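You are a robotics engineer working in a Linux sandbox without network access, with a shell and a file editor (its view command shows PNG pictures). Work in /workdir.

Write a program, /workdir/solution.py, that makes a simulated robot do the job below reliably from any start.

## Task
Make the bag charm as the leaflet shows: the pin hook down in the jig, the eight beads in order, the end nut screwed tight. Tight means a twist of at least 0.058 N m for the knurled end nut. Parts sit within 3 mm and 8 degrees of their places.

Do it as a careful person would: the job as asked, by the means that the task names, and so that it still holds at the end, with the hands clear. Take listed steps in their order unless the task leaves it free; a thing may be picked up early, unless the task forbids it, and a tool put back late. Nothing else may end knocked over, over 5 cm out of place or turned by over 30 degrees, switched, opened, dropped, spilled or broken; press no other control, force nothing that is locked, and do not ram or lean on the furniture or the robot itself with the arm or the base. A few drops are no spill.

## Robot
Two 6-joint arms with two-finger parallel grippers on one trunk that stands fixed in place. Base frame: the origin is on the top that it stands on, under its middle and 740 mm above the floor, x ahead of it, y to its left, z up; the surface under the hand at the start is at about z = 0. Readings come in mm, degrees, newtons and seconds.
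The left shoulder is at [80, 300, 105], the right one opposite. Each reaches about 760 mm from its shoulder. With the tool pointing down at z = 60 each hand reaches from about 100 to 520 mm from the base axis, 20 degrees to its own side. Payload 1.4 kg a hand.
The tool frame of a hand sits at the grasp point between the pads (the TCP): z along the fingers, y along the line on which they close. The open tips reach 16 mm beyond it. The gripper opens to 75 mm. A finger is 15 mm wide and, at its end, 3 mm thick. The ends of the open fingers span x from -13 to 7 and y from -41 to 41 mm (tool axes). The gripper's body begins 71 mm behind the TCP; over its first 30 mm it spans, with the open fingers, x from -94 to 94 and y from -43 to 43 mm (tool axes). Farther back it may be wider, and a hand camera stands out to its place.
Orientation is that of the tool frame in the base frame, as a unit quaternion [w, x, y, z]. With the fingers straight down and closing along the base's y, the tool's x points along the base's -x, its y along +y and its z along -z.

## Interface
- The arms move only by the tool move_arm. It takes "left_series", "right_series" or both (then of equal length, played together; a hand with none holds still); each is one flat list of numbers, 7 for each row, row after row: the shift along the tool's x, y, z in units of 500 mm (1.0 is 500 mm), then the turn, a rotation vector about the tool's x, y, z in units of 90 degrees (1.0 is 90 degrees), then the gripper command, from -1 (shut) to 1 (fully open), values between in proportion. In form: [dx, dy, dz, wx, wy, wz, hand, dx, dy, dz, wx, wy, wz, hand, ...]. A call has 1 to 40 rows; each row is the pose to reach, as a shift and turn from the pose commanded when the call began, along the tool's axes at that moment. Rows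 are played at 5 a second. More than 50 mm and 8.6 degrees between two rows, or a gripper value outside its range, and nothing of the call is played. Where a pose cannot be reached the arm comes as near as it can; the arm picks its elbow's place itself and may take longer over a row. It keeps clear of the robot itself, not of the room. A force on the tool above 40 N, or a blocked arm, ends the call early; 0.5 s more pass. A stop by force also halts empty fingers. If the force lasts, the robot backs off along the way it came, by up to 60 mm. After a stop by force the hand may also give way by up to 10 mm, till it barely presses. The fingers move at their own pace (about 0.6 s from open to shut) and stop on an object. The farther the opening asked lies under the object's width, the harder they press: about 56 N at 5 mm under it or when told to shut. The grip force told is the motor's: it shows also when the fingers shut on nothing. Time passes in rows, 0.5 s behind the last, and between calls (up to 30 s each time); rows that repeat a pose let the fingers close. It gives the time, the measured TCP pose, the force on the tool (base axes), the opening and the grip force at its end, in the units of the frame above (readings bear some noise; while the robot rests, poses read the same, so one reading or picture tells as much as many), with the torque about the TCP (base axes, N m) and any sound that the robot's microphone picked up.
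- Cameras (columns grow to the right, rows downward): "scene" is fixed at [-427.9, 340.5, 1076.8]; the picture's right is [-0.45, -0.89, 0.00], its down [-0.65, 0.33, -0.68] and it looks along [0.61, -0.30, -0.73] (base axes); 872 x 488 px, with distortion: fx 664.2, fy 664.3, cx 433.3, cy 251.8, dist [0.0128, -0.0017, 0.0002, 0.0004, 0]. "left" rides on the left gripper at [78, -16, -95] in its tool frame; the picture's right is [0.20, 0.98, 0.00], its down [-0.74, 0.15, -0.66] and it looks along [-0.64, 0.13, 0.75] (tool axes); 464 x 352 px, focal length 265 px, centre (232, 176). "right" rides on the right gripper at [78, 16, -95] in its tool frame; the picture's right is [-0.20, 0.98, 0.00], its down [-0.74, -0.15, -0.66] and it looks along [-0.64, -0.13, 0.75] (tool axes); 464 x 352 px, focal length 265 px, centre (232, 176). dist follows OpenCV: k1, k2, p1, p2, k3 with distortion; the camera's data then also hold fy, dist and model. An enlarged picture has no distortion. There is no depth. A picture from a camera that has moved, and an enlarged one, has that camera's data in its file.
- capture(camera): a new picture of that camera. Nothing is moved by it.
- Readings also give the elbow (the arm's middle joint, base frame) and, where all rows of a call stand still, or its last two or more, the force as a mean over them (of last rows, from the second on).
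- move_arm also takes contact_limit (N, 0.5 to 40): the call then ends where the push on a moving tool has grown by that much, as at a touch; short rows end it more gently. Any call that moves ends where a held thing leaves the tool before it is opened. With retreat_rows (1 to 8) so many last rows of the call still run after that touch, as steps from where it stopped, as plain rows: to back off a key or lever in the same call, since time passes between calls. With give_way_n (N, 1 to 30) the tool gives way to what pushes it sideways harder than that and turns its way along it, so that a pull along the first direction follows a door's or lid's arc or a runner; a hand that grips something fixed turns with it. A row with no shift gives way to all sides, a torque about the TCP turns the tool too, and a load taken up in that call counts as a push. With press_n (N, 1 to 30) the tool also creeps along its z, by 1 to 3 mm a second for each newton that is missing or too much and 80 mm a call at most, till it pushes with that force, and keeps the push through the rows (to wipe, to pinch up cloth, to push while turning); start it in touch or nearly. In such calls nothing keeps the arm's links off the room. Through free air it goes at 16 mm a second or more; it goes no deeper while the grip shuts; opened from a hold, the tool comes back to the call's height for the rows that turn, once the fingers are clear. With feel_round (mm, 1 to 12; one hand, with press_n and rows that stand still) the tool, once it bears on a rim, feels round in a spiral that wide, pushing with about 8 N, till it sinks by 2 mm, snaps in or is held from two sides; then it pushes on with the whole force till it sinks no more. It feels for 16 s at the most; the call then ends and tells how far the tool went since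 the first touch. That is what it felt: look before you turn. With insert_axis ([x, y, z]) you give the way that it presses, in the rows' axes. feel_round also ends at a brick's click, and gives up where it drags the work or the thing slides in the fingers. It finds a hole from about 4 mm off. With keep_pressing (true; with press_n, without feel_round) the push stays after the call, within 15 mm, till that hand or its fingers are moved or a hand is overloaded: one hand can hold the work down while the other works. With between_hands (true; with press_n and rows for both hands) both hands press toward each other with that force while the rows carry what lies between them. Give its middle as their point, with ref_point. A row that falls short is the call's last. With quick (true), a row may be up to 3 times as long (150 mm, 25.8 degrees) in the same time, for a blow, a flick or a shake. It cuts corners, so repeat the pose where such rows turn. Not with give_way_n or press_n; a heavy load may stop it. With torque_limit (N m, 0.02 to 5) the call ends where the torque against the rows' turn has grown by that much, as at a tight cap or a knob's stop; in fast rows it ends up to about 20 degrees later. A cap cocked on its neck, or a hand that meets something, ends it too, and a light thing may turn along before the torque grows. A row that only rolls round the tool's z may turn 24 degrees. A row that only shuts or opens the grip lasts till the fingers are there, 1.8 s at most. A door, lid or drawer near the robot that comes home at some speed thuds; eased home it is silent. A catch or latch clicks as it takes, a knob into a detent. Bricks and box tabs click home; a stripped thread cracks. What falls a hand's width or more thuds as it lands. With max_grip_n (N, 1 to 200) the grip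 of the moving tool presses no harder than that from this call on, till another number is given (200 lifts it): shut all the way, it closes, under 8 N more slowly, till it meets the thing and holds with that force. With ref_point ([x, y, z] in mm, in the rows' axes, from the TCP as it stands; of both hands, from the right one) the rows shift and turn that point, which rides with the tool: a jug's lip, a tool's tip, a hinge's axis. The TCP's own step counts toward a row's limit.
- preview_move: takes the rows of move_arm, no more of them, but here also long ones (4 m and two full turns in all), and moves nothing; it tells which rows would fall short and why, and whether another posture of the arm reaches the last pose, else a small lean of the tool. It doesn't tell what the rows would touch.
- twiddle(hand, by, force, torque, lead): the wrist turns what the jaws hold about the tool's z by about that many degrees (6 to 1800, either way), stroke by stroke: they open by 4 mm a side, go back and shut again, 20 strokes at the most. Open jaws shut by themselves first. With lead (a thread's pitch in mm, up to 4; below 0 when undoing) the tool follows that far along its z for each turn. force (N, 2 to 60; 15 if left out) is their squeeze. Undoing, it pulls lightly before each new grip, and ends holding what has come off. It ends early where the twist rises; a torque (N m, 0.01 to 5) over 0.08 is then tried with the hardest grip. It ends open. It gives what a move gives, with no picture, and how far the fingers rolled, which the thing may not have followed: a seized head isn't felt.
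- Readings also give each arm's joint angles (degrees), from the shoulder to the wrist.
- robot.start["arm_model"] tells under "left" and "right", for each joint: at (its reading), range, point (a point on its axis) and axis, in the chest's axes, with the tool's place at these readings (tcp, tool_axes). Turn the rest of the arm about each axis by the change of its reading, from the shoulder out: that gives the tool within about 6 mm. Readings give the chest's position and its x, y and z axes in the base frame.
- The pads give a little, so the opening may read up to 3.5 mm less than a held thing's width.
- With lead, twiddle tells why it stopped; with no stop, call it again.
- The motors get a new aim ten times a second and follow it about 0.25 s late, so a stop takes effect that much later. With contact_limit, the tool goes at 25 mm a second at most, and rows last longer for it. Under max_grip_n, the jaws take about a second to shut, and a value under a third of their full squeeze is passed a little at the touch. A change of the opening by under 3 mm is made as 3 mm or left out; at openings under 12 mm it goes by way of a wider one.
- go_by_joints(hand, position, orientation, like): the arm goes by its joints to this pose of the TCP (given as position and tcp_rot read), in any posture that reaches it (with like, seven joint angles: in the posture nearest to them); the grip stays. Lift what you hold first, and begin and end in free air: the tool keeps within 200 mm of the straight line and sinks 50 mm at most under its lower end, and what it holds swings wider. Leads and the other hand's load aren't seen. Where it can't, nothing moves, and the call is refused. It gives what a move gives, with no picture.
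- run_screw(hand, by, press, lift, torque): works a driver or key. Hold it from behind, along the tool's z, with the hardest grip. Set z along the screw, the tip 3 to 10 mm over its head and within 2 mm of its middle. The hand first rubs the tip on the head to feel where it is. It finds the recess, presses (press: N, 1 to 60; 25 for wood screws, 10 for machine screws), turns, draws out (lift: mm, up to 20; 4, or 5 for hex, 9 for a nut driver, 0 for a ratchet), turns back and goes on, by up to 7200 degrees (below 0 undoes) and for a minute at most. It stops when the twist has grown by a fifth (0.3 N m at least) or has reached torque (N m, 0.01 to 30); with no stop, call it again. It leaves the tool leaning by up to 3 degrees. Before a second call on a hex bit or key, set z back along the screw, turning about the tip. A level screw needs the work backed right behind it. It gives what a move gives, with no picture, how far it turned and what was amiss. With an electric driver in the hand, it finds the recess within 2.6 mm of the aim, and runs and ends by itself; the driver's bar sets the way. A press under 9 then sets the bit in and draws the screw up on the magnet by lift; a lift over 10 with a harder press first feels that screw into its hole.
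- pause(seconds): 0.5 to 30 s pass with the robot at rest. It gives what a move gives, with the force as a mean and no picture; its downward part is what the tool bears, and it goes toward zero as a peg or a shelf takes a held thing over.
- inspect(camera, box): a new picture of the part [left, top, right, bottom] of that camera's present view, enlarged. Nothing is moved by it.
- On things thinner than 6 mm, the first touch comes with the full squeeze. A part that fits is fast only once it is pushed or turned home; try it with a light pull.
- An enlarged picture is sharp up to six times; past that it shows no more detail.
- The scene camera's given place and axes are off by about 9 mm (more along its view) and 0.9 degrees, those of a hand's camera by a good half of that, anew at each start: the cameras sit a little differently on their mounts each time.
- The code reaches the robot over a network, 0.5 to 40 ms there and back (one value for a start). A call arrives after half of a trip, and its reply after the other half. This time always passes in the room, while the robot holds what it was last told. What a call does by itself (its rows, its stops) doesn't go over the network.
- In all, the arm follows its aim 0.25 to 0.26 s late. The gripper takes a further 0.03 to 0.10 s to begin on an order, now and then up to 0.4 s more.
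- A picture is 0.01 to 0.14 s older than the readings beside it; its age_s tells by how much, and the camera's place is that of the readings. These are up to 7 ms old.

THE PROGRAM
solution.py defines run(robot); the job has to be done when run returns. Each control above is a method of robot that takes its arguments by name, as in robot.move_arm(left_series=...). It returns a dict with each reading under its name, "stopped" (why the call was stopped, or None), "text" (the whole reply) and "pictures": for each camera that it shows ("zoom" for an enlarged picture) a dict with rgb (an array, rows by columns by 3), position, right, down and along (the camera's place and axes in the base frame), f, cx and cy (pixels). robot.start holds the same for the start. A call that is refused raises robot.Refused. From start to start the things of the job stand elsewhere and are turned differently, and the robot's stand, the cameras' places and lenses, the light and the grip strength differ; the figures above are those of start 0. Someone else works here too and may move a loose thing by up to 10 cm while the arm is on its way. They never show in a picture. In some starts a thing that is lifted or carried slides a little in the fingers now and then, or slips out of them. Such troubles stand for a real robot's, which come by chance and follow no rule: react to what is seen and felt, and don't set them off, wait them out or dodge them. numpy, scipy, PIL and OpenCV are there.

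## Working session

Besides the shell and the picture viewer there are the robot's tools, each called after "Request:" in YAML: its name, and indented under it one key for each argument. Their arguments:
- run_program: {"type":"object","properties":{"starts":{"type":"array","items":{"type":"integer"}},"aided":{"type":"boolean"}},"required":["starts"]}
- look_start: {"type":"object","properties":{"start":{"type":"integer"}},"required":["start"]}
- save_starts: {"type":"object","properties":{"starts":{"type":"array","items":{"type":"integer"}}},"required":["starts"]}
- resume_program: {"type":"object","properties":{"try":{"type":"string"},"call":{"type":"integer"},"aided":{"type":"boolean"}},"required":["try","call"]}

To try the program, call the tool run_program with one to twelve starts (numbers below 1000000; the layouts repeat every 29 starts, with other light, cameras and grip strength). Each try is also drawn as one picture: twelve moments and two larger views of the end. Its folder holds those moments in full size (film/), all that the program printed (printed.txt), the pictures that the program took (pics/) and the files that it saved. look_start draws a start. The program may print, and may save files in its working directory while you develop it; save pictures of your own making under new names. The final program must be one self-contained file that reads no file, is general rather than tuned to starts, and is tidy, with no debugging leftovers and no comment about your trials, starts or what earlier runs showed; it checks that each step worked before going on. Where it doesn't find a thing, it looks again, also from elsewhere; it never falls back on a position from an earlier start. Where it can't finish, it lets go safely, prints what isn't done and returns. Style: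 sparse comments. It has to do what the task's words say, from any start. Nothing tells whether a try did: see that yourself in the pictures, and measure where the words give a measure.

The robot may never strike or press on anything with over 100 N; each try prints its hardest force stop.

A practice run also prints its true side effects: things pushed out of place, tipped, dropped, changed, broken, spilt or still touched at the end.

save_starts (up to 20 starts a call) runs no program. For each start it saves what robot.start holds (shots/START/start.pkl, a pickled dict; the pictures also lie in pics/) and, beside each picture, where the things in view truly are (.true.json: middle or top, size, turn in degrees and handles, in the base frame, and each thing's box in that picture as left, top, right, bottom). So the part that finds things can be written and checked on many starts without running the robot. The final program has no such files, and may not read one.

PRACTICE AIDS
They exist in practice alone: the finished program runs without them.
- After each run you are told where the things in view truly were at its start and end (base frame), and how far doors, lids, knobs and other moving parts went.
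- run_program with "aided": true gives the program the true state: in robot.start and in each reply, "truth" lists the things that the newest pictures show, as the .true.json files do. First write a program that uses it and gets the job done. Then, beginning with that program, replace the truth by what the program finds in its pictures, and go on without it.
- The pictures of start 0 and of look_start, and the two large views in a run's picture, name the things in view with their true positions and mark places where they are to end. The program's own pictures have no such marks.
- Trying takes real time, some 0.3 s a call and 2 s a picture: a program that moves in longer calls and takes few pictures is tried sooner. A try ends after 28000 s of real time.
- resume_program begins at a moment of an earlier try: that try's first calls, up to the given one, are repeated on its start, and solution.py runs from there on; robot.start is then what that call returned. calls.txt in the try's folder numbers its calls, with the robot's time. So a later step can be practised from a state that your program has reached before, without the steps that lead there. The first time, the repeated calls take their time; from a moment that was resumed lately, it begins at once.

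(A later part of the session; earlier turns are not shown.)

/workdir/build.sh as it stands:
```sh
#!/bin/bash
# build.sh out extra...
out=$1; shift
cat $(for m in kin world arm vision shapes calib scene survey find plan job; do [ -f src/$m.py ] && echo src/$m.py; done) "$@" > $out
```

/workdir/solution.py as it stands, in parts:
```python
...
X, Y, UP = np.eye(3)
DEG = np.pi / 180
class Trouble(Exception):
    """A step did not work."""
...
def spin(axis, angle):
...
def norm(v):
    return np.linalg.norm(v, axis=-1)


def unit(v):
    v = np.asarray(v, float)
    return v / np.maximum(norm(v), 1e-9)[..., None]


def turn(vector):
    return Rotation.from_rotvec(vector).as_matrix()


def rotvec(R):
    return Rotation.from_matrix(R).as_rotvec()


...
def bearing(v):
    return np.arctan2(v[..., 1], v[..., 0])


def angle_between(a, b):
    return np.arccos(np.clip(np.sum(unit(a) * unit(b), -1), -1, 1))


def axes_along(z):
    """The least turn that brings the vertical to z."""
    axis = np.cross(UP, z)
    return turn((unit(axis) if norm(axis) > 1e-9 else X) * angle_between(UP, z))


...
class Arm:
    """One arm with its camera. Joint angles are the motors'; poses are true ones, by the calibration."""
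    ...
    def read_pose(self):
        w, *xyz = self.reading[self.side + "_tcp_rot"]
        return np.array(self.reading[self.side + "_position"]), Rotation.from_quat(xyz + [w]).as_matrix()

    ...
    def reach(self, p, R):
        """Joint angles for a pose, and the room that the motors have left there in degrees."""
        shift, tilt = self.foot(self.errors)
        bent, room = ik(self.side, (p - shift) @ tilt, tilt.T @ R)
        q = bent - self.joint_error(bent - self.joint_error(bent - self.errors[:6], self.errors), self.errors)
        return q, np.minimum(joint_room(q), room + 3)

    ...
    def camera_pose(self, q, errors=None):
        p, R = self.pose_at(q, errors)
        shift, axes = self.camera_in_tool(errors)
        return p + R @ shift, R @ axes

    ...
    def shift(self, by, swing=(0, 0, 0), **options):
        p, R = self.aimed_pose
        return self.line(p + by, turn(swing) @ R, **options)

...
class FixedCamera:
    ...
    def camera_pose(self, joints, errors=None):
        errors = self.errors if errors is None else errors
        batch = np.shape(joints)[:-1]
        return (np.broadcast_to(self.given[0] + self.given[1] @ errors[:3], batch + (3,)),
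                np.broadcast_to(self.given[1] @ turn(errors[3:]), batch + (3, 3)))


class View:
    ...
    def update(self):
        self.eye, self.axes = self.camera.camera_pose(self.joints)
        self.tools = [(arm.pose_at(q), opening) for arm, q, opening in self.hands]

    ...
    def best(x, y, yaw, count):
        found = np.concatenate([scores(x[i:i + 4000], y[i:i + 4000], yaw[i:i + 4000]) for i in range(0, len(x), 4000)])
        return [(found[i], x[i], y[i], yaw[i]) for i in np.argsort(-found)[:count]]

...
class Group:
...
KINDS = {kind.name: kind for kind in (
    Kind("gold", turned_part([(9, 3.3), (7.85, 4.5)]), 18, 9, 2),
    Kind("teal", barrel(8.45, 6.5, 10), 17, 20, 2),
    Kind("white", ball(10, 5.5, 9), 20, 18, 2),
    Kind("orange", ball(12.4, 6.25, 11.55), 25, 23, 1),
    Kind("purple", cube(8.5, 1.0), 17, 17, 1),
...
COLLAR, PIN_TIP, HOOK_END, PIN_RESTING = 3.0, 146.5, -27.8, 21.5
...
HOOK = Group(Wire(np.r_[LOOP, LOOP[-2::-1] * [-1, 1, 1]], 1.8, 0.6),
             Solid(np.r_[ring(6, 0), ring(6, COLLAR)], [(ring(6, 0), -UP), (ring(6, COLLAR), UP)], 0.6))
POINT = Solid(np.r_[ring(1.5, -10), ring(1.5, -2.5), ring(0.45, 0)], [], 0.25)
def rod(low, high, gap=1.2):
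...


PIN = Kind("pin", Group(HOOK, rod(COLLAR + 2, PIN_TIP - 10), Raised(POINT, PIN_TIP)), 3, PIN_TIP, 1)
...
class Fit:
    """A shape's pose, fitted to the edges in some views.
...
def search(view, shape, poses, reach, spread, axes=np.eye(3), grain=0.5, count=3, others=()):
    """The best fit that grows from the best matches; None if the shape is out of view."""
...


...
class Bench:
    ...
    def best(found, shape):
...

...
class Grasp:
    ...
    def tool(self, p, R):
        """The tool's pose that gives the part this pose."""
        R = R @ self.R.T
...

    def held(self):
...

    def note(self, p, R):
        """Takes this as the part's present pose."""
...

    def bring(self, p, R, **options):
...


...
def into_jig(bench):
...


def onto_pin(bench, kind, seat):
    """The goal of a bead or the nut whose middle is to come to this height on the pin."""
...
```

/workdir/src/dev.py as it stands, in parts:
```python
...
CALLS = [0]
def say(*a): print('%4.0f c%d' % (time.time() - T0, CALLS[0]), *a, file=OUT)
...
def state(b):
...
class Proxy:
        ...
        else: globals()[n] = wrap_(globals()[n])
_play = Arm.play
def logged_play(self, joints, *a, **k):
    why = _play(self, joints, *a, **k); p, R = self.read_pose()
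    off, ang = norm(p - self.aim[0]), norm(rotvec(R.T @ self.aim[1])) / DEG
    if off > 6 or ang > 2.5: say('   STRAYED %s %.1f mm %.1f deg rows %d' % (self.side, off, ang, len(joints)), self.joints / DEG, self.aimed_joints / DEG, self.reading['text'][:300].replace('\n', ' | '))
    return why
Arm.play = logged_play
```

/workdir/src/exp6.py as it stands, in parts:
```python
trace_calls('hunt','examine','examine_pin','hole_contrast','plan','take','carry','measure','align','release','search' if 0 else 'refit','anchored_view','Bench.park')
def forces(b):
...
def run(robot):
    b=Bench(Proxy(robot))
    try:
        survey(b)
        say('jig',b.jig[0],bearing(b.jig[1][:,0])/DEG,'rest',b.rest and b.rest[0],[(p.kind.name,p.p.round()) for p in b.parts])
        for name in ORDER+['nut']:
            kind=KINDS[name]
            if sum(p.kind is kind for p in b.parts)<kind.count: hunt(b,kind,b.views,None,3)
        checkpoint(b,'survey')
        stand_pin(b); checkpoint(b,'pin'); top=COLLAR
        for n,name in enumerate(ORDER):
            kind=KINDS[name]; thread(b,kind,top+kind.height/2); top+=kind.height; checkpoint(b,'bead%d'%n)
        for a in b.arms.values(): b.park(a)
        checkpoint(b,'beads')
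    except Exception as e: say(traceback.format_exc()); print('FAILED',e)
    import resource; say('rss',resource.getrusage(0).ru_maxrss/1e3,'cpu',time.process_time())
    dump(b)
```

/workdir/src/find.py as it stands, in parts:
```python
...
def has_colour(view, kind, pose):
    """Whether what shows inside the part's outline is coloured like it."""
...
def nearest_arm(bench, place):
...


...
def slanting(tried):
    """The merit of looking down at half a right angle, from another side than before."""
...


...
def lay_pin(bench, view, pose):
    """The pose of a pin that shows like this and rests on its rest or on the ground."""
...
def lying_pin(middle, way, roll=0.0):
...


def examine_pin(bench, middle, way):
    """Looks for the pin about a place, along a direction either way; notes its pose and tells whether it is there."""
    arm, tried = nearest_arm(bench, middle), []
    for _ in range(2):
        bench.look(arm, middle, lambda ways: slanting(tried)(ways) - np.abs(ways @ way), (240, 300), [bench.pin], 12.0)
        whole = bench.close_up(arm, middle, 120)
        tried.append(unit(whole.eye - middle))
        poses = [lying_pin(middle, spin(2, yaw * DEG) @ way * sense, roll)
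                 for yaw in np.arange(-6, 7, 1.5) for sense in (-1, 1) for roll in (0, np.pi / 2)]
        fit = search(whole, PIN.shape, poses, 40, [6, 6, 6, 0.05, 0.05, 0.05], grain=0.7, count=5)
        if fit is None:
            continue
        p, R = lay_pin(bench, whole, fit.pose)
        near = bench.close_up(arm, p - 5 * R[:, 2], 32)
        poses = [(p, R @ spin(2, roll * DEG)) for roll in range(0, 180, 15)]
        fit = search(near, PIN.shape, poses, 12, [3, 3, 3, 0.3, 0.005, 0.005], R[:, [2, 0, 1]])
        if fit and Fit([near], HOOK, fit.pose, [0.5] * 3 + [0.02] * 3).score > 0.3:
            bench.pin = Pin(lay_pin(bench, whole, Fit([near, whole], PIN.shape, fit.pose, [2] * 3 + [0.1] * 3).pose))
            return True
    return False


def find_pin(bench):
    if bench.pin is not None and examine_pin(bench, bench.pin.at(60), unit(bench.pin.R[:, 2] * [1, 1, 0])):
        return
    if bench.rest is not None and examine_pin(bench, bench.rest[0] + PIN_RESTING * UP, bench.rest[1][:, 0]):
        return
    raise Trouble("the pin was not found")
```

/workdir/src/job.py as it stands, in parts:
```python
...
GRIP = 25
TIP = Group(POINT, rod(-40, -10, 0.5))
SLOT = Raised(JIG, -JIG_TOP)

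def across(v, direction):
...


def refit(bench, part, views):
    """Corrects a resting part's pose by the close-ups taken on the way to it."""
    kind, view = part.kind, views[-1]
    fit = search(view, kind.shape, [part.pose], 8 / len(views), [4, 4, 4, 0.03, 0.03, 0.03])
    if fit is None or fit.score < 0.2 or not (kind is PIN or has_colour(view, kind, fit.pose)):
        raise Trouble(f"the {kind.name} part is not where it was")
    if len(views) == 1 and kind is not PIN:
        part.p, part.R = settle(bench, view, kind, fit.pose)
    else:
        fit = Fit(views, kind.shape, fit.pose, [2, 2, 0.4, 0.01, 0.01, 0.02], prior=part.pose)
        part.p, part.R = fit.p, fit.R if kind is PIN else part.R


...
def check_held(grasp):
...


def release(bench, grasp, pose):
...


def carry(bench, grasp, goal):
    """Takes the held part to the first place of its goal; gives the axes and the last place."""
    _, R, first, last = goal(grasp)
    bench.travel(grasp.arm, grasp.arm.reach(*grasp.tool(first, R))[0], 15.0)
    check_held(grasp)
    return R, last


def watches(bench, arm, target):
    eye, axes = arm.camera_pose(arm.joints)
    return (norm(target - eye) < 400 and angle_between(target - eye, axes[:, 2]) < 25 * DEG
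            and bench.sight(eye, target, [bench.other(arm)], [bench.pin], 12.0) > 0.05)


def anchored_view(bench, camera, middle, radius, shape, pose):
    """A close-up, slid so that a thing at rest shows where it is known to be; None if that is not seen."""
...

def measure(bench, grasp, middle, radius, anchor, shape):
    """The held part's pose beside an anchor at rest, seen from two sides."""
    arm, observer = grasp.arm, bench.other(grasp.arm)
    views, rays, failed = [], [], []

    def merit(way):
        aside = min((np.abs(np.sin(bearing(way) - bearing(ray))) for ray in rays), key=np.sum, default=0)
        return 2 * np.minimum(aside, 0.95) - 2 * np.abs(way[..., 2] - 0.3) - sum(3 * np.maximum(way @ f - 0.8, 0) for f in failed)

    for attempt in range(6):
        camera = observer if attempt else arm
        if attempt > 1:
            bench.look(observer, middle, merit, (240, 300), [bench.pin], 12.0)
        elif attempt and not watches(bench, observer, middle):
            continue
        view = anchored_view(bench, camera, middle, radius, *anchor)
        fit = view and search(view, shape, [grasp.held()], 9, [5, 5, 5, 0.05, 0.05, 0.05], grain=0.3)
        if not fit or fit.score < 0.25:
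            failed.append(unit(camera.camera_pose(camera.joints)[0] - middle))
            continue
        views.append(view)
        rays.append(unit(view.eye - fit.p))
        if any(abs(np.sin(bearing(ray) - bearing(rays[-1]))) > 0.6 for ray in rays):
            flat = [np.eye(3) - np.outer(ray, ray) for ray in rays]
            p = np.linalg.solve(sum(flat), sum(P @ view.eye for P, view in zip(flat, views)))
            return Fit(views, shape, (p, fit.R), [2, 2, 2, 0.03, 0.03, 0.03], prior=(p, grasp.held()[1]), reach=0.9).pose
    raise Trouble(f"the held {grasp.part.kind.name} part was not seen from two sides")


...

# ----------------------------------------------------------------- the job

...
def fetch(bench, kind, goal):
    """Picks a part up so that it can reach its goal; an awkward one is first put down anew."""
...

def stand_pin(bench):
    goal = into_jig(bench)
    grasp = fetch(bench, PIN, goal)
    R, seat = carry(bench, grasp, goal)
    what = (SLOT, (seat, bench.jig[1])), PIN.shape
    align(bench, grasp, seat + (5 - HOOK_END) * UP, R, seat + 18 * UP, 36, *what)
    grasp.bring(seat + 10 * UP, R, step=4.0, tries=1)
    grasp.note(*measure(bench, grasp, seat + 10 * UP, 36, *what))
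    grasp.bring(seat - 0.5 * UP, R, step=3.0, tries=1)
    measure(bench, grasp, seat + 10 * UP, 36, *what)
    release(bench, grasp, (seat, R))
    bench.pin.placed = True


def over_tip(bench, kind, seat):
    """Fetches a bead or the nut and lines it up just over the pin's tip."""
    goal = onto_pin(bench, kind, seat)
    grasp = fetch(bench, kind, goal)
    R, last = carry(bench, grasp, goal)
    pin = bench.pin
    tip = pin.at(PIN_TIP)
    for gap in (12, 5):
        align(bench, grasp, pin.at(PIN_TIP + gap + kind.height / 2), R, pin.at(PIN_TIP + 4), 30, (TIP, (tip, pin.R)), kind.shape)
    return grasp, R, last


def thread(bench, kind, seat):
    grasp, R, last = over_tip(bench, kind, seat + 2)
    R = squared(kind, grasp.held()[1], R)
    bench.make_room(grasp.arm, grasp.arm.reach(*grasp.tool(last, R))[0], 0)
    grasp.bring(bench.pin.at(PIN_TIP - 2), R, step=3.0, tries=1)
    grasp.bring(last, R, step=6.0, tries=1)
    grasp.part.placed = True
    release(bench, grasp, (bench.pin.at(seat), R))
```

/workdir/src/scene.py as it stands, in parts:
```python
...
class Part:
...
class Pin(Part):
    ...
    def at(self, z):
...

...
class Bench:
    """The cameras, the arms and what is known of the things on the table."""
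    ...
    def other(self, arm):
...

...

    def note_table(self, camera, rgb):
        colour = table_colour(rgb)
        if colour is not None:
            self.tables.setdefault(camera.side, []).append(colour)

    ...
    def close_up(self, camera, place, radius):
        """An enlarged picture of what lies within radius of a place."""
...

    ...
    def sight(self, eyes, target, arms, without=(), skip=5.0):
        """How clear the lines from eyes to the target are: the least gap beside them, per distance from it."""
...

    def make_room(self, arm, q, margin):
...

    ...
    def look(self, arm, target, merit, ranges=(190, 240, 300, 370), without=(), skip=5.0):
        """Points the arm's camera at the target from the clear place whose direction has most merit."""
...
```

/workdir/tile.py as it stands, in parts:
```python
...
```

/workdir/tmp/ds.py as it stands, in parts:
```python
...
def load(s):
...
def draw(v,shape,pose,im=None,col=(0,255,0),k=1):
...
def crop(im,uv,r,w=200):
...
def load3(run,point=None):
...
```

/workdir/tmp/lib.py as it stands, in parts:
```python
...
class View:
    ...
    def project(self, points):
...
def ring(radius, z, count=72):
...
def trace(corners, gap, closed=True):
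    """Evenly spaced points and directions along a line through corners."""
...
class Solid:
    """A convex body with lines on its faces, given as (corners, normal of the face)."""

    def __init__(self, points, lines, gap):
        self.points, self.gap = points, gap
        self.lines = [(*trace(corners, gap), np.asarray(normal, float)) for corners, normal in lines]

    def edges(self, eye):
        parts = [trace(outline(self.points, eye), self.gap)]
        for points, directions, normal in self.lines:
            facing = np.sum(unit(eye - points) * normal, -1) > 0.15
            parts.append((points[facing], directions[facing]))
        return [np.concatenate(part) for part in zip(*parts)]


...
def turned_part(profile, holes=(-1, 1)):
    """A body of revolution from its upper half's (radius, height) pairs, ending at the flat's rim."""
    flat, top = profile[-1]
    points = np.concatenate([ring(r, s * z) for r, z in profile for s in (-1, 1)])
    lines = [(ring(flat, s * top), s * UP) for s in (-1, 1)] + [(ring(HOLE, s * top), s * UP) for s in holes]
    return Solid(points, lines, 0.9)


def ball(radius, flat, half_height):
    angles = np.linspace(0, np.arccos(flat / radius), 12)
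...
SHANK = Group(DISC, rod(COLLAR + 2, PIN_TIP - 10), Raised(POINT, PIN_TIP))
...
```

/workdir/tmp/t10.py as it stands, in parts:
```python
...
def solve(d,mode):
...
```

```bash
cd /workdir && export OMP_NUM_THREADS=1 OPENBLAS_NUM_THREADS=1 && python - <<'E'
s=open('src/find.py').read()
a=s.index('def examine_pin'); b=s.index('def find_pin')
s=s[:a]+'''def rolled(views, pose):
    """The fit of the hook at that turn about the pin's length at which it shows best."""
    p, R = pose
    fits = [Fit(views, HOOK, (p, R @ spin(2, roll * DEG)), [0.3] * 3 + [0.005, 0.005, 0.04], R, reach=0.8)
            for roll in range(-90, 90, 10)]
    return max(fits, key=lambda fit: fit.score)


def examine_pin(bench, middle, way):
    """Looks for the pin about a place, along a direction either way; notes its pose and tells whether it is there."""
    arm, tried = nearest_arm(bench, middle), []
    for _ in range(2):
        bench.look(arm, middle, lambda ways: slanting(tried)(ways) - np.abs(ways @ way), (300, 370), [bench.pin], 12.0)
        whole = bench.close_up(arm, middle, 120)
        tried.append(unit(whole.eye - middle))
        poses = [lying_pin(middle, spin(2, yaw * DEG) @ way * sense, roll)
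                 for yaw in np.arange(-6, 7, 1.5) for sense in (-1, 1) for roll in (0, np.pi / 2)]
        fit = search(whole, PIN.shape, poses, 40, [6, 6, 6, 0.05, 0.05, 0.05], grain=0.7, count=5)
        if fit is None:
            continue
        p, R = lay_pin(bench, whole, fit.pose)
        bench.look(arm, p, lambda ways: slanting([])(ways) - 2 * np.abs(ways @ R[:, 2] + 0.4), without=[bench.pin], skip=12.0)
        near = bench.close_up(arm, p, 36)
        fit = search(near, SHANK, [(p, R)], 12, [3, 3, 3, 0.003, 0.01, 0.01], R[:, [2, 0, 1]])
        hook = fit and rolled([near], fit.pose)
        if hook and min(hook.score, fit.score) > 0.25:
            bench.pin = Pin(lay_pin(bench, near, hook.pose))
            return True
    return False


'''+s[b:]
open('src/find.py','w').write(s)

s=open('src/job.py').read()
s=s.replace('''    fit = search(view, kind.shape, [part.pose], 8 / len(views), [4, 4, 4, 0.03, 0.03, 0.03])
    if fit is None or fit.score < 0.2 or not (kind is PIN or has_colour(view, kind, fit.pose)):''','''    fit = search(view, kind.shape, [part.pose], 8 / len(views), [4, 4, 4, 0.03, 0.03, 0.03])
    if fit is None or fit.score < 0.2:''')
a=s.index('def measure'); b=s.index('# ----------------------------------------------------------------- the job')
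s=s[:a]+'''def measure(bench, grasp, middle, radius, anchor):
    """Sees the held part beside an anchor at rest from two sides, and notes its pose."""
    arm, observer, kind = grasp.arm, bench.other(grasp.arm), grasp.part.kind
    shape = SHANK if kind is PIN else kind.shape
    views, rays, failed = [], [], []

    def merit(way):
        aside = min((np.abs(np.sin(bearing(way) - bearing(ray))) for ray in rays), key=np.sum, default=0)
        return 2 * np.minimum(aside, 0.95) - 2 * np.abs(way[..., 2] - 0.3) - sum(3 * np.maximum(way @ f - 0.8, 0) for f in failed)

    check_held(grasp)
    for attempt in range(6):
        camera = observer if attempt else arm
        if attempt > 1:
            bench.look(observer, middle, merit, (240, 300), [bench.pin], 12.0)
        elif attempt and not watches(bench, observer, middle):
            continue
        view = anchored_view(bench, camera, middle, radius, *anchor)
        fit = view and search(view, shape, [grasp.held()], 9, [5, 5, 5, 0.05, 0.05, 0.05], grain=0.3)
        if not fit or fit.score < 0.25:
            failed.append(unit(camera.camera_pose(camera.joints)[0] - middle))
            continue
        views.append(view)
        rays.append(unit(view.eye - fit.p))
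        if any(abs(np.sin(bearing(ray) - bearing(rays[-1]))) > 0.6 for ray in rays):
            flat = [np.eye(3) - np.outer(ray, ray) for ray in rays]
            p = np.linalg.solve(sum(flat), sum(P @ view.eye for P, view in zip(flat, views)))
            pose = Fit(views, shape, (p, fit.R), [2, 2, 2, 0.03, 0.03, 0.03], prior=(p, grasp.held()[1]), reach=0.9).pose
            pose = (pose[0], rolled(views, pose).R) if kind is PIN else pose
            grasp.note(*pose)
            return pose
    raise Trouble(f"the held {kind.name} part was not seen from two sides")


def squared(kind, held, R):
    """The axes that a held part is to take: R, or for a round one the nearest with that axis."""
    if kind.square or kind is PIN:
        return R
    return turn(np.cross(held[:, 2], R[:, 2])) @ held


def align(bench, grasp, goal, place, R, *what):
    """Brings the held part to a pose beside an anchor, by sight; gives its axes."""
    kind, off = grasp.part.kind, np.inf
    for attempt in range(7):
        R = squared(kind, grasp.held()[1], R)
        if norm(rotvec(R @ grasp.held()[1].T)) > 12 * DEG:
            R = carry(bench, grasp, goal)[0]
        grasp.bring(place, R)
        p, axes = measure(bench, grasp, *what)
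        off = norm(across(p - place, R[:, 2])) + 0.25 * norm(rotvec(axes @ squared(kind, axes, R).T)) / DEG
        if off < 1.0 + 0.2 * attempt and abs((p - place) @ R[:, 2]) < 2:
            return squared(kind, axes, R)
    raise Trouble(f"the {kind.name} part stays {off:.1f} mm off its line")


def lower(grasp, places, R, step=3.0):
    """Takes the held part down through the places; tells whether nothing was in its way."""
    for place in places:
        grasp.bring(place, R, step=step, tries=1)
        if (grasp.held()[0] - place)[2] > 3.5:
            return False
    return True


def confirm(bench, anchor, part):
    """The pose in which a part on the jig shows beside an anchor, or None."""
    middle, tried = part.p + (15 * UP if part.kind is PIN else 0), []
    shape = SHANK if part.kind is PIN else part.kind.shape
    stack = [bench.pin] + [other for other in bench.parts if other.placed]
    for attempt, arm in enumerate([*bench.arms.values()] + [nearest_arm(bench, middle)] * 2):
        if attempt > 1:
            bench.look(arm, middle, lambda way: slanting(tried)(way) - 2 * way[:, 2], (240, 300), stack, 15.0)
        elif not watches(bench, arm, middle):
            continue
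        tried.append(unit(arm.camera_pose(arm.joints)[0] - middle))
        view = anchored_view(bench, arm, middle, 36, *anchor)
        fit = view and search(view, shape, [part.pose], 3, [1, 1, 0.1, 0.02, 0.02, 0.02], axes_along(tried[-1]), grain=0.3)
        if fit and fit.score > 0.25 and norm(fit.p - part.p) < 2:
            return fit.pose
    return None


'''+s[b:]
s=s.replace('''    _, R, first, last = goal(grasp)
    bench.travel''','''    found = goal(grasp)
    if found is None:
        raise Trouble(f"the {grasp.part.kind.name} part sits badly in the fingers")
    _, R, first, last = found
    grasp.arm.shift(max(0.0, (first - grasp.held()[0])[2]) * UP * (norm((first - grasp.held()[0])[:2]) < 20))
    bench.travel''')
s=s.replace('''    return (norm(target - eye) < 400 and angle_between(target - eye, axes[:, 2]) < 25 * DEG
            and bench.sight(eye, target, [bench.other(arm)], [bench.pin], 12.0) > 0.05)''','''    return (norm(target - eye) < 400 and angle_between(target - eye, axes[:, 2]) < 30 * DEG
            and bench.sight(eye, target, [bench.other(arm)], bench.charm(), 12.0) > 0.05)''')
s=s.replace("bench.look(observer, middle, merit, (240, 300), [bench.pin], 12.0)","bench.look(observer, middle, merit, (240, 300), bench.charm(), 12.0)")
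s=s.replace('''    stack = [bench.pin] + [other for other in bench.parts if other.placed]
''','').replace("(240, 300), stack, 15.0)","(240, 300), bench.charm(), 15.0)")
a=s.index('def stand_pin')
s=s[:a]+'''def stand_pin(bench):
    goal = into_jig(bench)
    grasp = fetch(bench, PIN, goal)
    R, seat = carry(bench, grasp, goal)
    anchor = SLOT, (seat, bench.jig[1])
    for _ in range(4):
        R = align(bench, grasp, goal, seat + (5 - HOOK_END) * UP, R, seat + 18 * UP, 36, anchor)
        if lower(grasp, seat + np.array([[22], [15], [8], [-0.5]]) * UP, R):
            grasp.part.placed = True
            release(bench, grasp, (seat, R))
            if not confirm(bench, anchor, bench.pin):
                raise Trouble("the pin does not stand in the slot")
            return
    raise Trouble("the hook does not go into the slot")


def bare_pin(bench, top):
    """The pin's upper end as an anchor, down to the beads that reach up to top."""
    return Group(POINT, rod(max(top - PIN_TIP, -40) - 1, -10, 0.5)), (bench.pin.at(PIN_TIP), bench.pin.R)


def over_tip(bench, grasp, goal, R, top):
    """Lines the held part up just over the pin's tip; gives its axes."""
    pin, half = bench.pin, grasp.part.kind.height / 2
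    for gap in (12, 5):
        R = align(bench, grasp, goal, pin.at(PIN_TIP + gap + half), R, pin.at(PIN_TIP + 4), 30, bare_pin(bench, top))
    return R


def thread(bench, kind):
    pin, charm = bench.pin, bench.charm()
    top = COLLAR + sum(part.kind.height for part in charm[1:])
    seat = top + kind.height / 2
    goal = onto_pin(bench, kind, seat + 1)
    grasp = fetch(bench, kind, goal)
    R, last = carry(bench, grasp, goal)
    through = PIN_TIP - 8 - kind.height / 2
    for _ in range(4):
        R = over_tip(bench, grasp, goal, R, top)
        if lower(grasp, [pin.at(PIN_TIP + kind.height / 2 - 6), pin.at(through)], R):
            p, _ = measure(bench, grasp, pin.at(through + 4), 30, (POINT, (pin.at(PIN_TIP), pin.R)))
            if norm(across(p - pin.p, pin.R[:, 2])) < 3:
                break
        grasp.arm.shift(pin.at(PIN_TIP + 15 + kind.height / 2)[2] * UP - grasp.held()[0][2] * UP)
    else:
        raise Trouble(f"the {kind.name} bead does not go on the pin")
    grasp.part.placed = True
    bench.make_room(grasp.arm, grasp.arm.reach(*grasp.tool(last, R))[0], 0)
    grasp.bring(last, R, step=6.0, tries=1)
    release(bench, grasp, (pin.at(seat), R))
    below = (SLOT, (pin.p, bench.jig[1])) if len(charm) == 1 else (charm[-1].kind.shape, charm[-1].pose)
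    if not confirm(bench, below, grasp.part):
        raise Trouble(f"the {kind.name} bead is not in its place")
'''
s=s.replace("TIP = Group(POINT, rod(-40, -10, 0.5))\n","")
open('src/job.py','w').write(s)

s=open('src/scene.py').read()
s=s.replace('''    def note_table(''','''    def charm(self):
        """The parts that are in place, from the pin up."""
        return [part for part in [self.pin] + self.parts if part is not None and part.placed]

    def note_table(''')
open('src/scene.py','w').write(s)

s=open('src/dev.py').read()
a=s.index('_play = Arm.play')
s=s[:a]+'''_play = Arm.play
def logged_play(self, joints, *a, **k):
    why = _play(self, joints, *a, **k); p, R = self.read_pose()
    off, ang = norm(p - self.aim[0]), norm(rotvec(R.T @ self.aim[1])) / DEG
    if off > 16 or ang > 6: say('   STRAYED %s %.1f mm %.1f deg rows %d' % (self.side, off, ang, len(joints)), self.joints / DEG, self.aimed_joints / DEG)
    return why
Arm.play = logged_play
def restore(b, S):
    for c, e in zip(b.cameras, S['errors']): c.errors = e
    b.leaflet, b.leaflet_doubt, b.boards, b.jig, b.rest, b.tables = [S[k] for k in ('leaflet', 'doubt', 'boards', 'jig', 'rest', 'tables')]
    b.parts = [Part(KINDS[k], (p, R)) for k, p, R in S['parts']]
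    for p, f in zip(b.parts, S['flags']): vars(p).update(f)
    b.pin = None if S['pin'] is None else Pin(S['pin'])
    if b.pin: vars(b.pin).update(S['pinflags'])
    for s, a in b.arms.items(): a.aim, a.grip, a.reading = S['arms'][s]
    vars(b).update(S.get('more', {}))
def dev_bench(robot):
    if 'RESUME' not in globals(): return Bench(Proxy(robot))
    D = pickle.loads(zlib.decompress(base64.b64decode(RESUME)))
    for p in D['start']['pictures'].values(): p['rgb'] = np.zeros(p['rgb'], np.uint8)
    b = Bench(Proxy(robot, D['start'])); restore(b, D['state']); CALLS[0] = D['state']['call']
    return b
'''
open('src/dev.py','w').write(s)
open('tmp/resume.py','w').write('''# resume.py RUN POINT exp.py : builds solution.py that goes on from a checkpoint
import sys,pickle,glob,zlib,base64,subprocess
run,point,*exps=sys.argv[1:]
path=glob.glob('/workdir/runs/'+run.replace('_','_start'))[0]
D=pickle.load(open(path+'/log.pkl','rb')); S=[s for n,s in D['points'] if n==point][-1]
for p in D['start']['pictures'].values(): p['rgb']=p['rgb'].shape
open('/workdir/tmp/state.py','w').write('RESUME = %r\\nPOINT_NAME = %r\\n'%(base64.b64encode(zlib.compress(pickle.dumps(dict(start=D['start'],state=S)))),point))
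subprocess.run(['./build.sh','solution.py','src/dev.py','tmp/state.py']+exps,cwd='/workdir')
print(path.split('/')[-1],'call',S['call'])
''')
s=open('src/exp6.py').read()
s=s.replace("'anchored_view','Bench.park')","'confirm','lower','rolled')").replace("b=Bench(Proxy(robot))","b=dev_bench(robot)")
s=s.replace("kind=KINDS[name]; thread(b,kind,top+kind.height/2); top+=kind.height;","thread(b,KINDS[name]);").replace("; top=COLLAR","")
open('src/exp6.py','w').write(s)
E
./build.sh solution.py src/dev.py src/exp6.py && python -m py_compile solution.py; python -m pyflakes solution.py 2>/dev/null | head; head -5 runs/011_start2/calls.txt | cut -c1-200; wc -l runs/011_start2/calls.txt
```

```text
1 3.2 s move_arm
2 6.0 s move_arm
3 6.0 s inspect
4 6.0 s inspect
5 6.1 s inspect
263 runs/011_start2/calls.txt
```

Request:
run_program:
  starts: [2,27,9]

```text
start 2: the program ran to its end; ended at 248 s after 262 calls; force stops 0; side effects: bc bead1 is still touched; picture: runs/012_start2/film.png
truly, at the start (base frame, mm): charm pin middle [418.0, -160.0, 22.0], turned -2.0 degrees; gold disc bead middle [339.0, 86.0, 5.0], turned -83.0 degrees; teal barrel bead middle [404.0, 125.0, 10.0], turned -174.0 degrees; white round bead middle [373.0, -11.0, 9.0], turned 27.0 degrees; large orange bead middle [184.0, 34.0, 12.0], turned -137.0 degrees; white round bead middle [412.0, 175.0, 9.0], turned -166.0 degrees; purple cube bead middle [285.0, 170.0, 19.0], turned -48.0 degrees; teal barrel bead middle [334.0, -10.0, 10.0], turned 90.0 degrees; gold disc bead middle [160.0, -131.0, 5.0], turned 73.0 degrees; knurled end nut middle [324.0, -73.0, 18.0], turned 171.0 degrees; pin rest middle [418.0, -163.0, 13.0], turned -92.0 degrees; bead board middle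 [256.0, 237.0, 8.0], turned -75.0 degrees; pink round bead middle [335.0, -140.0, 19.0], turned -90.0 degrees; black barrel bead middle [227.0, 229.0, 20.0], turned -75.0 degrees; bead board middle [305.0, -140.0, 8.0], turned -90.0 degrees; leaflet middle [595.0, 30.0, 133.0], turned -84.0 degrees
truly, at the end (base frame, mm): charm pin middle [280.0, 51.0, 93.0], turned 90.0 degrees; gold disc bead middle [339.0, 86.0, 5.0], turned -83.0 degrees; teal barrel bead middle [279.0, 51.0, 161.0], turned -133.0 degrees; large orange bead middle [184.0, 34.0, 12.0], turned -137.0 degrees; white round bead middle [412.0, 175.0, 9.0], turned -166.0 degrees; purple cube bead middle [285.0, 170.0, 19.0], turned -48.0 degrees; teal barrel bead middle [334.0, -10.0, 10.0], turned 90.0 degrees; gold disc bead middle [280.0, 51.0, 42.0], turned 114.0 degrees; knurled end nut middle [324.0, -73.0, 18.0], turned 171.0 degrees; pink round bead middle [335.0, -140.0, 19.0], turned -90.0 degrees; bead board middle [305.0, -140.0, 8.0], turned -90.0 degrees; black barrel bead middle [227.0, 229.0, 20.0], turned -75.0 degrees; bead board middle [256.0, 237.0, 8.0], turned -75.0 degrees; pin rest middle [418.0, -163.0, 13.0], turned -92.0 degrees; green cube bead middle [271.0, 298.0, 19.0], turned -75.0 degrees; leaflet middle [595.0, 30.0, 133.0], turned -84.0 degrees
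FAILED the held teal part was not seen from two sides

start 27: the program ran to its end; ended at 258 s after 262 calls; force stops 0; side effects: bc bead1 is still touched; picture: runs/012_start27/film.png
truly, at the start (base frame, mm): charm pin middle [409.0, -98.0, 22.0], turned -8.0 degrees; gold disc bead middle [138.0, -37.0, 5.0], turned 92.0 degrees; teal barrel bead middle [490.0, 158.0, 10.0], turned -73.0 degrees; white round bead middle [109.0, 106.0, 9.0], turned -151.0 degrees; large orange bead middle [484.0, 6.0, 12.0], turned -174.0 degrees; white round bead middle [194.0, -55.0, 9.0], turned 120.0 degrees; purple cube bead middle [355.0, 15.0, 9.0], turned -107.0 degrees; teal barrel bead middle [420.0, 41.0, 10.0], turned -1.0 degrees; gold disc bead middle [198.0, -197.0, 5.0], turned 96.0 degrees; knurled end nut middle [353.0, -38.0, 8.0], turned -115.0 degrees; green cube bead middle [335.0, 245.0, 19.0], turned -90.0 degrees; pink round bead middle [335.0, -190.0, 19.0], turned -90.0 degrees; bead board middle [305.0, 190.0, 8.0], turned -90.0 degrees; bead board middle [305.0, -190.0, 8.0], turned -90.0 degrees; black barrel bead middle [275.0, 190.0, 20.0], turned -90.0 degrees; pin rest middle [409.0, -101.0, 13.0], turned -98.0 degrees
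truly, at the end (base frame, mm): charm pin middle [280.0, 0.0, 93.0], turned 90.0 degrees; gold disc bead middle [280.0, 0.0, 42.0], turned -173.0 degrees; teal barrel bead middle [280.0, 1.0, 161.0], turned -35.0 degrees; white round bead middle [109.0, 106.0, 9.0], turned -151.0 degrees; large orange bead middle [484.0, 6.0, 12.0], turned -174.0 degrees; white round bead middle [194.0, -55.0, 9.0], turned 120.0 degrees; purple cube bead middle [355.0, 15.0, 9.0], turned -107.0 degrees; teal barrel bead middle [420.0, 41.0, 10.0], turned -1.0 degrees; gold disc bead middle [198.0, -197.0, 5.0], turned 96.0 degrees; knurled end nut middle [353.0, -38.0, 8.0], turned -115.0 degrees; pin rest middle [407.0, -101.0, 13.0], turned -98.0 degrees; black barrel bead middle [275.0, 190.0, 20.0], turned -90.0 degrees; bead board middle [305.0, 190.0, 8.0], turned -90.0 degrees; pink round bead middle [335.0, -190.0, 19.0], turned -90.0 degrees; bead board middle [305.0, -190.0, 8.0], turned -90.0 degrees; green cube bead middle [335.0, 245.0, 19.0], turned -90.0 degrees
FAILED the held teal part was not seen from two sides

start 9: the program ran to its end; ended at 188 s after 195 calls; force stops 0; side effects: bc bead7 is still touched; picture: runs/012_start9/film.png
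truly, at the start (base frame, mm): charm pin middle [311.0, -188.0, 22.0], turned 1.0 degrees; gold disc bead middle [87.0, 99.0, 5.0], turned -65.0 degrees; teal barrel bead middle [58.0, -86.0, 10.0], turned 142.0 degrees; white round bead middle [115.0, 48.0, 9.0], turned -47.0 degrees; large orange bead middle [270.0, 20.0, 12.0], turned 149.0 degrees; white round bead middle [116.0, -19.0, 9.0], turned 162.0 degrees; purple cube bead middle [218.0, 317.0, 9.0], turned -23.0 degrees; teal barrel bead middle [419.0, 2.0, 10.0], turned -167.0 degrees; gold disc bead middle [413.0, -77.0, 5.0], turned -166.0 degrees; knurled end nut middle [238.0, -57.0, 8.0], turned 41.0 degrees; pin rest middle [312.0, -191.0, 13.0], turned -89.0 degrees; green cube bead middle [235.0, 245.0, 19.0], turned -90.0 degrees; pink round bead middle [235.0, -190.0, 19.0], turned -90.0 degrees; bead board middle [205.0, 190.0, 8.0], turned -90.0 degrees; bead board middle [205.0, -190.0, 8.0], turned -90.0 degrees; sealed bead jar middle [630.0, 390.0, 40.0], turned -81.0 degrees
truly, at the end (base frame, mm): charm pin middle [180.0, 0.0, 93.0], turned 89.0 degrees; gold disc bead middle [87.0, 99.0, 5.0], turned -65.0 degrees; teal barrel bead middle [58.0, -86.0, 10.0], turned 142.0 degrees; white round bead middle [115.0, 48.0, 9.0], turned -47.0 degrees; large orange bead middle [270.0, 20.0, 12.0], turned 149.0 degrees; white round bead middle [116.0, -19.0, 9.0], turned 162.0 degrees; purple cube bead middle [218.0, 317.0, 9.0], turned -23.0 degrees; teal barrel bead middle [419.0, 2.0, 10.0], turned -167.0 degrees; gold disc bead middle [179.0, -2.0, 197.0], turned -130.0 degrees; knurled end nut middle [238.0, -57.0, 8.0], turned 41.0 degrees; black barrel bead middle [175.0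, 190.0, 20.0], turned -90.0 degrees; bead board middle [205.0, 190.0, 8.0], turned -90.0 degrees; green cube bead middle [235.0, 245.0, 19.0], turned -90.0 degrees; pink round bead middle [235.0, -190.0, 19.0], turned -90.0 degrees; bead board middle [205.0, -190.0, 8.0], turned -90.0 degrees; pin rest middle [312.0, -191.0, 13.0], turned -89.0 degrees
FAILED the held gold part was not seen from two sides
```

```bash
cd /workdir && export OMP_NUM_THREADS=1 OPENBLAS_NUM_THREADS=1 && cat > tmp/lastv.py <<'E'
import sys,pickle,glob,subprocess
args=[]
for r in sys.argv[2:]:
    n=len(pickle.load(open(glob.glob('/workdir/runs/'+r.replace('_','_start'))[0]+'/log.pkl','rb'))['log'])
    args+=[r,'%d-%d'%(n-int(sys.argv[1]),n-1)]
subprocess.run(['python','/workdir/tmp/show.py','w276']+args)
E
python tmp/lastv.py 5 012_2 012_27 012_9; grep -h "rolled\|confirm" runs/012_start*/out.txt | cut -c1-40,60-200 | head -0; grep -B14 Traceback runs/012_start9/out.txt | cut -c1-170
```

```text
 213 c171  release(grasp(right hp[27.4 -0.7 28.9] axis[-0.82 -0.   -0.58] open19) ([181.61  -1.73  33.49],arr)) -> None
 214 c172  confirm((,([181.61  -1.73  33.49],arr)) pin@[181.6  -1.7  33.5] z[-0.  0.  1.]) -> ([181.81  -1.82  33.96],arr)
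 214 c172 checkpoint pin
 217 c174  examine(gold@[406.  -85.7  14.4] z[0. 0. 1.]) -> True
 218 c174  plan(gold@[414.1 -80.2   5.6] z[-0.12 -0.07  0.99]) -> grasp(right hp[ 1.  0. 14.] axis[-0.42  0.   -0.91] open34)
 220 c176   refit(gold@[414.1 -80.2   5.6] z[-0.12 -0.07  0.99] (v128)) -> None
 221 c177       go right [399.1 -84.9  30.4] err [ 0.1 -0.  -0.1] F [-0.2, 0.0, 0.8] open 34.2
 221 c178   refit(gold@[412.8 -78.6   5.6] z[-0.14 -0.05  0.99] (v128,v129)) -> None
 223 c181       go right [409.6 -79.9  15.7] err [-1.2 -0.4  0.7] F [-7.8, -5.2, 13.5] open 33.9
 226 c183  take(grasp(right hp[ 1.  0. 14.] axis[-0.42  0.   -0.91] open34)) -> None
 229 c185  carry(grasp(right hp[ 0.2 -0.1 15.2] axis[-0.42 -0.   -0.91] open34)) -> (arr,[181.61  -1.73  95.99])
 231 c187       go right [179.4  -7.5 210.4] err [-0.3  0.  -0.3] F [-0.2, 1.2, 0.8] open 16.6
 237 c195   measure(grasp(right hp[ 0.2 -0.1 15.2] axis[-0.42 -0.   -0.91] open34) [181.61  -1.73 183.99] 30 (,([181.61  -1.73 179.99],arr))) TROUBLE the held gold part w
 237 c195  align(grasp(right hp[ 0.2 -0.1 15.2] axis[-0.42 -0.   -0.91] open34) [181.61  -1.73 196.49] arr [181.61  -1.73 183.99] 30 (,([181.61  -1.73 179.99],arr))) TROU
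 237 c195 Traceback (most recent call last):
```

View /workdir/tmp/o.png

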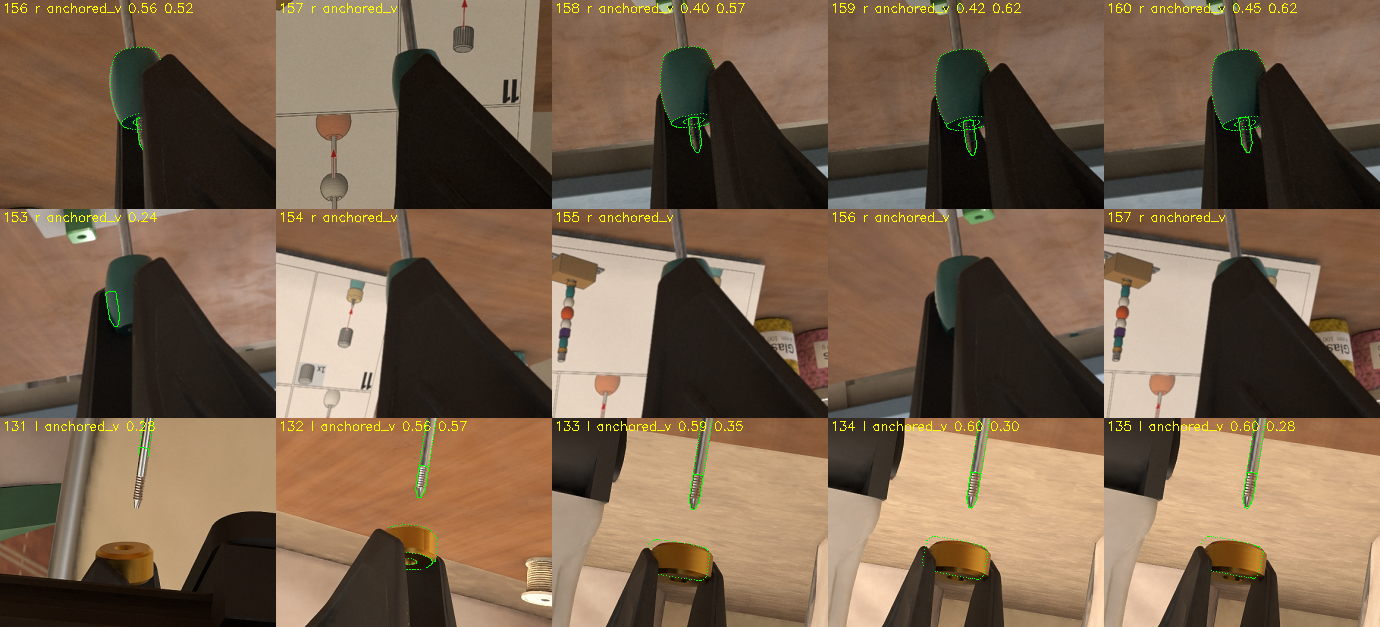

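```bash
cd /workdir && export OMP_NUM_THREADS=1 OPENBLAS_NUM_THREADS=1 && python tmp/show.py 012_9 127 128 129 130 132 133 w460; grep -h "rolled\|confirm\|lower" runs/012_start*/out.txt | sed 's/(.*) ->/ ->/' | cut -c1-120
```

```text
 169 c152   rolled -> fit([422.4 -97.7  19.8] z[-0.04 -1.   -0.  ] s0.32 e4 sh1.00)
 201 c169    rolled -> fit([284.9  51.6  66.2] z[-0.01  0.01  1.  ] s0.49 e79 sh1.00)
 210 c176    rolled -> fit([281.7  52.3  66.3] z[-0.01 -0.01  1.  ] s0.55 e104 sh1.00)
 215 c180  lower -> True
 218 c183  confirm -> ([282.96  51.61  34.05],arr)
 244 c215  lower -> True
 250 c221  confirm -> ([283.01  51.7   41.46],arr)
 288 c254  lower -> True
 154 c142   rolled -> fit([418.7 -37.7  21. ] z[-0.14 -0.99  0.  ] s0.33 e7 sh1.00)
 186 c158    rolled -> fit([283.5   4.1  65.7] z[-0.02 -0.06  1.  ] s0.48 e66 sh1.00)
 191 c163    rolled -> fit([281.3   1.8  65.6] z[ 0.   -0.01  1.  ] s0.46 e56 sh1.00)
 197 c167  lower -> True
 199 c170  confirm -> ([281.66   2.1   33.92],arr)
 239 c209  lower -> True
 251 c221  confirm -> ([281.89   1.86  41.5 ],arr)
 280 c252  lower -> True
 168 c144   rolled -> fit([ 312.6 -129.2   21.4] z[ 0.02 -1.    0.  ] s0.39 e18 sh1.00)
 200 c159    rolled -> fit([181.8  -1.1  66.5] z[-0.   -0.01  1.  ] s0.45 e61 sh1.00)
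 203 c162    rolled -> fit([182.6  -2.4  66. ] z[-0. -0.  1.] s0.45 e61 sh1.00)
 207 c165    rolled -> fit([181.3  -1.6  66.4] z[0. 0. 1.] s0.47 e70 sh1.00)
 212 c169  lower -> True
 214 c172  confirm -> ([181.81  -1.82  33.96],arr)
```

View /workdir/tmp/o.png

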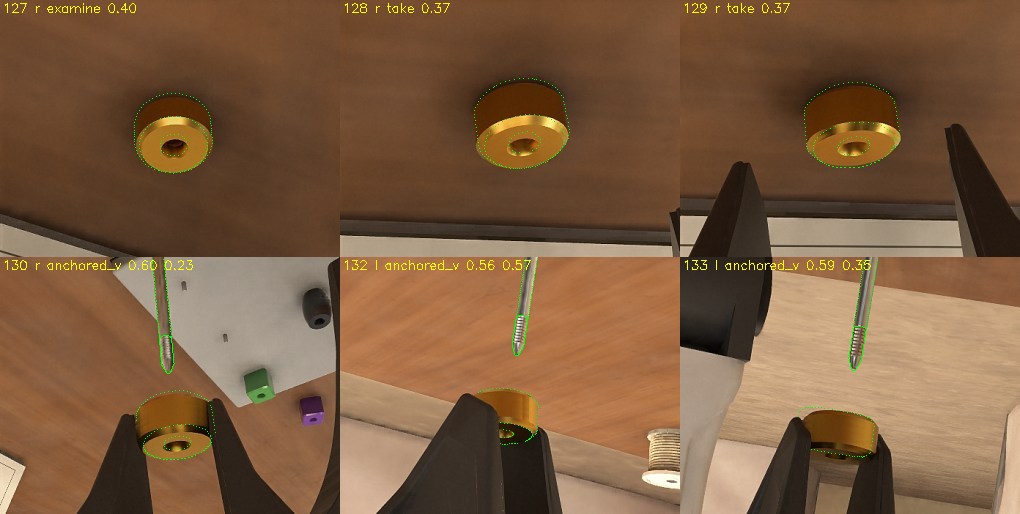

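```bash
cd /workdir && export OMP_NUM_THREADS=1 OPENBLAS_NUM_THREADS=1 && python - <<'E'
s=open('src/shapes.py').read()
s=s.replace('''    """A convex body with lines on its faces, given as (corners, normal of the face)."""''','''    """A convex body with lines on its faces, given as (corners, normal of the face; None on a round side)."""''')
s=s.replace('''(*trace(corners, gap), np.asarray(normal, float))''','''(*trace(corners, gap), normal)''')
s=s.replace('''            facing = np.sum(unit(eye - points) * normal, -1) > 0.15''','''            facing = np.sum(unit(eye - points) * (unit(points * [1, 1, 0]) if normal is None else normal), -1) > 0.15''')
s=s.replace('''    return Solid(points, lines, 0.9)


def ball''','''    if len(profile) == 2:
        lines += [(ring(profile[0][0], s * profile[0][1]), None) for s in (-1, 1)]
    return Solid(points, lines, 0.9)


def ball''')
open('src/shapes.py','w').write(s)
E
./build.sh tmp/lib.py; cat > tmp/t32.py <<'E'
from ds import *
b,V=load3('012_9','survey')
k=KINDS['gold']; ims=[]
for n,p in ((127,[413,-78,4.5]),(128,[413,-78,4.5]),(129,[413,-78,4.5]),(130,[181,-1,196]),(132,[181,-1,196]),(133,[181,-1,196])):
    v=V[n]; p=np.array(p,float)
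    poses=[(p,spin(0,a*DEG)@spin(1,c*DEG)) for a in (-8,0,8) for c in (-8,0,8)]
    f=search(v,k.shape,poses,9,[5,5,5,.1,.1,.1],grain=.3,count=4); print(n,f.score,f.p,f.R[:,2],norm(f.p-v.eye)-norm(p-v.eye))
    ims.append(crop(draw(v,k.shape,f.pose,k=3),v.project(f.p)*3,190,450))
cv2.imwrite('/workdir/tmp/o.png',np.vstack([np.hstack(ims[:3]),np.hstack(ims[3:])]))
E
cd tmp && python t32.py
```

```text
127 0.7916383486714641 [415.21 -79.3    4.78] [-0.  0.  1.] 0.6197106807606758
128 0.7548599097782449 [414.53 -77.94   4.87] [-0. -0.  1.] 1.0208212782266344
129 0.7588991191616211 [414.1  -77.58   4.49] [-0. -0.  1.] 1.056143992721843
130 0.6480262867878085 [180.71  -3.21 196.62] [0.05 0.13 0.99] -2.108657379552909
132 0.48958520467668903 [181.08  -2.06 191.8 ] [0.05 0.12 0.99] 2.0991343112817162
133 0.6232454174926778 [181.11  -2.33 196.22] [0.05 0.14 0.99] 1.2964506320911084
```

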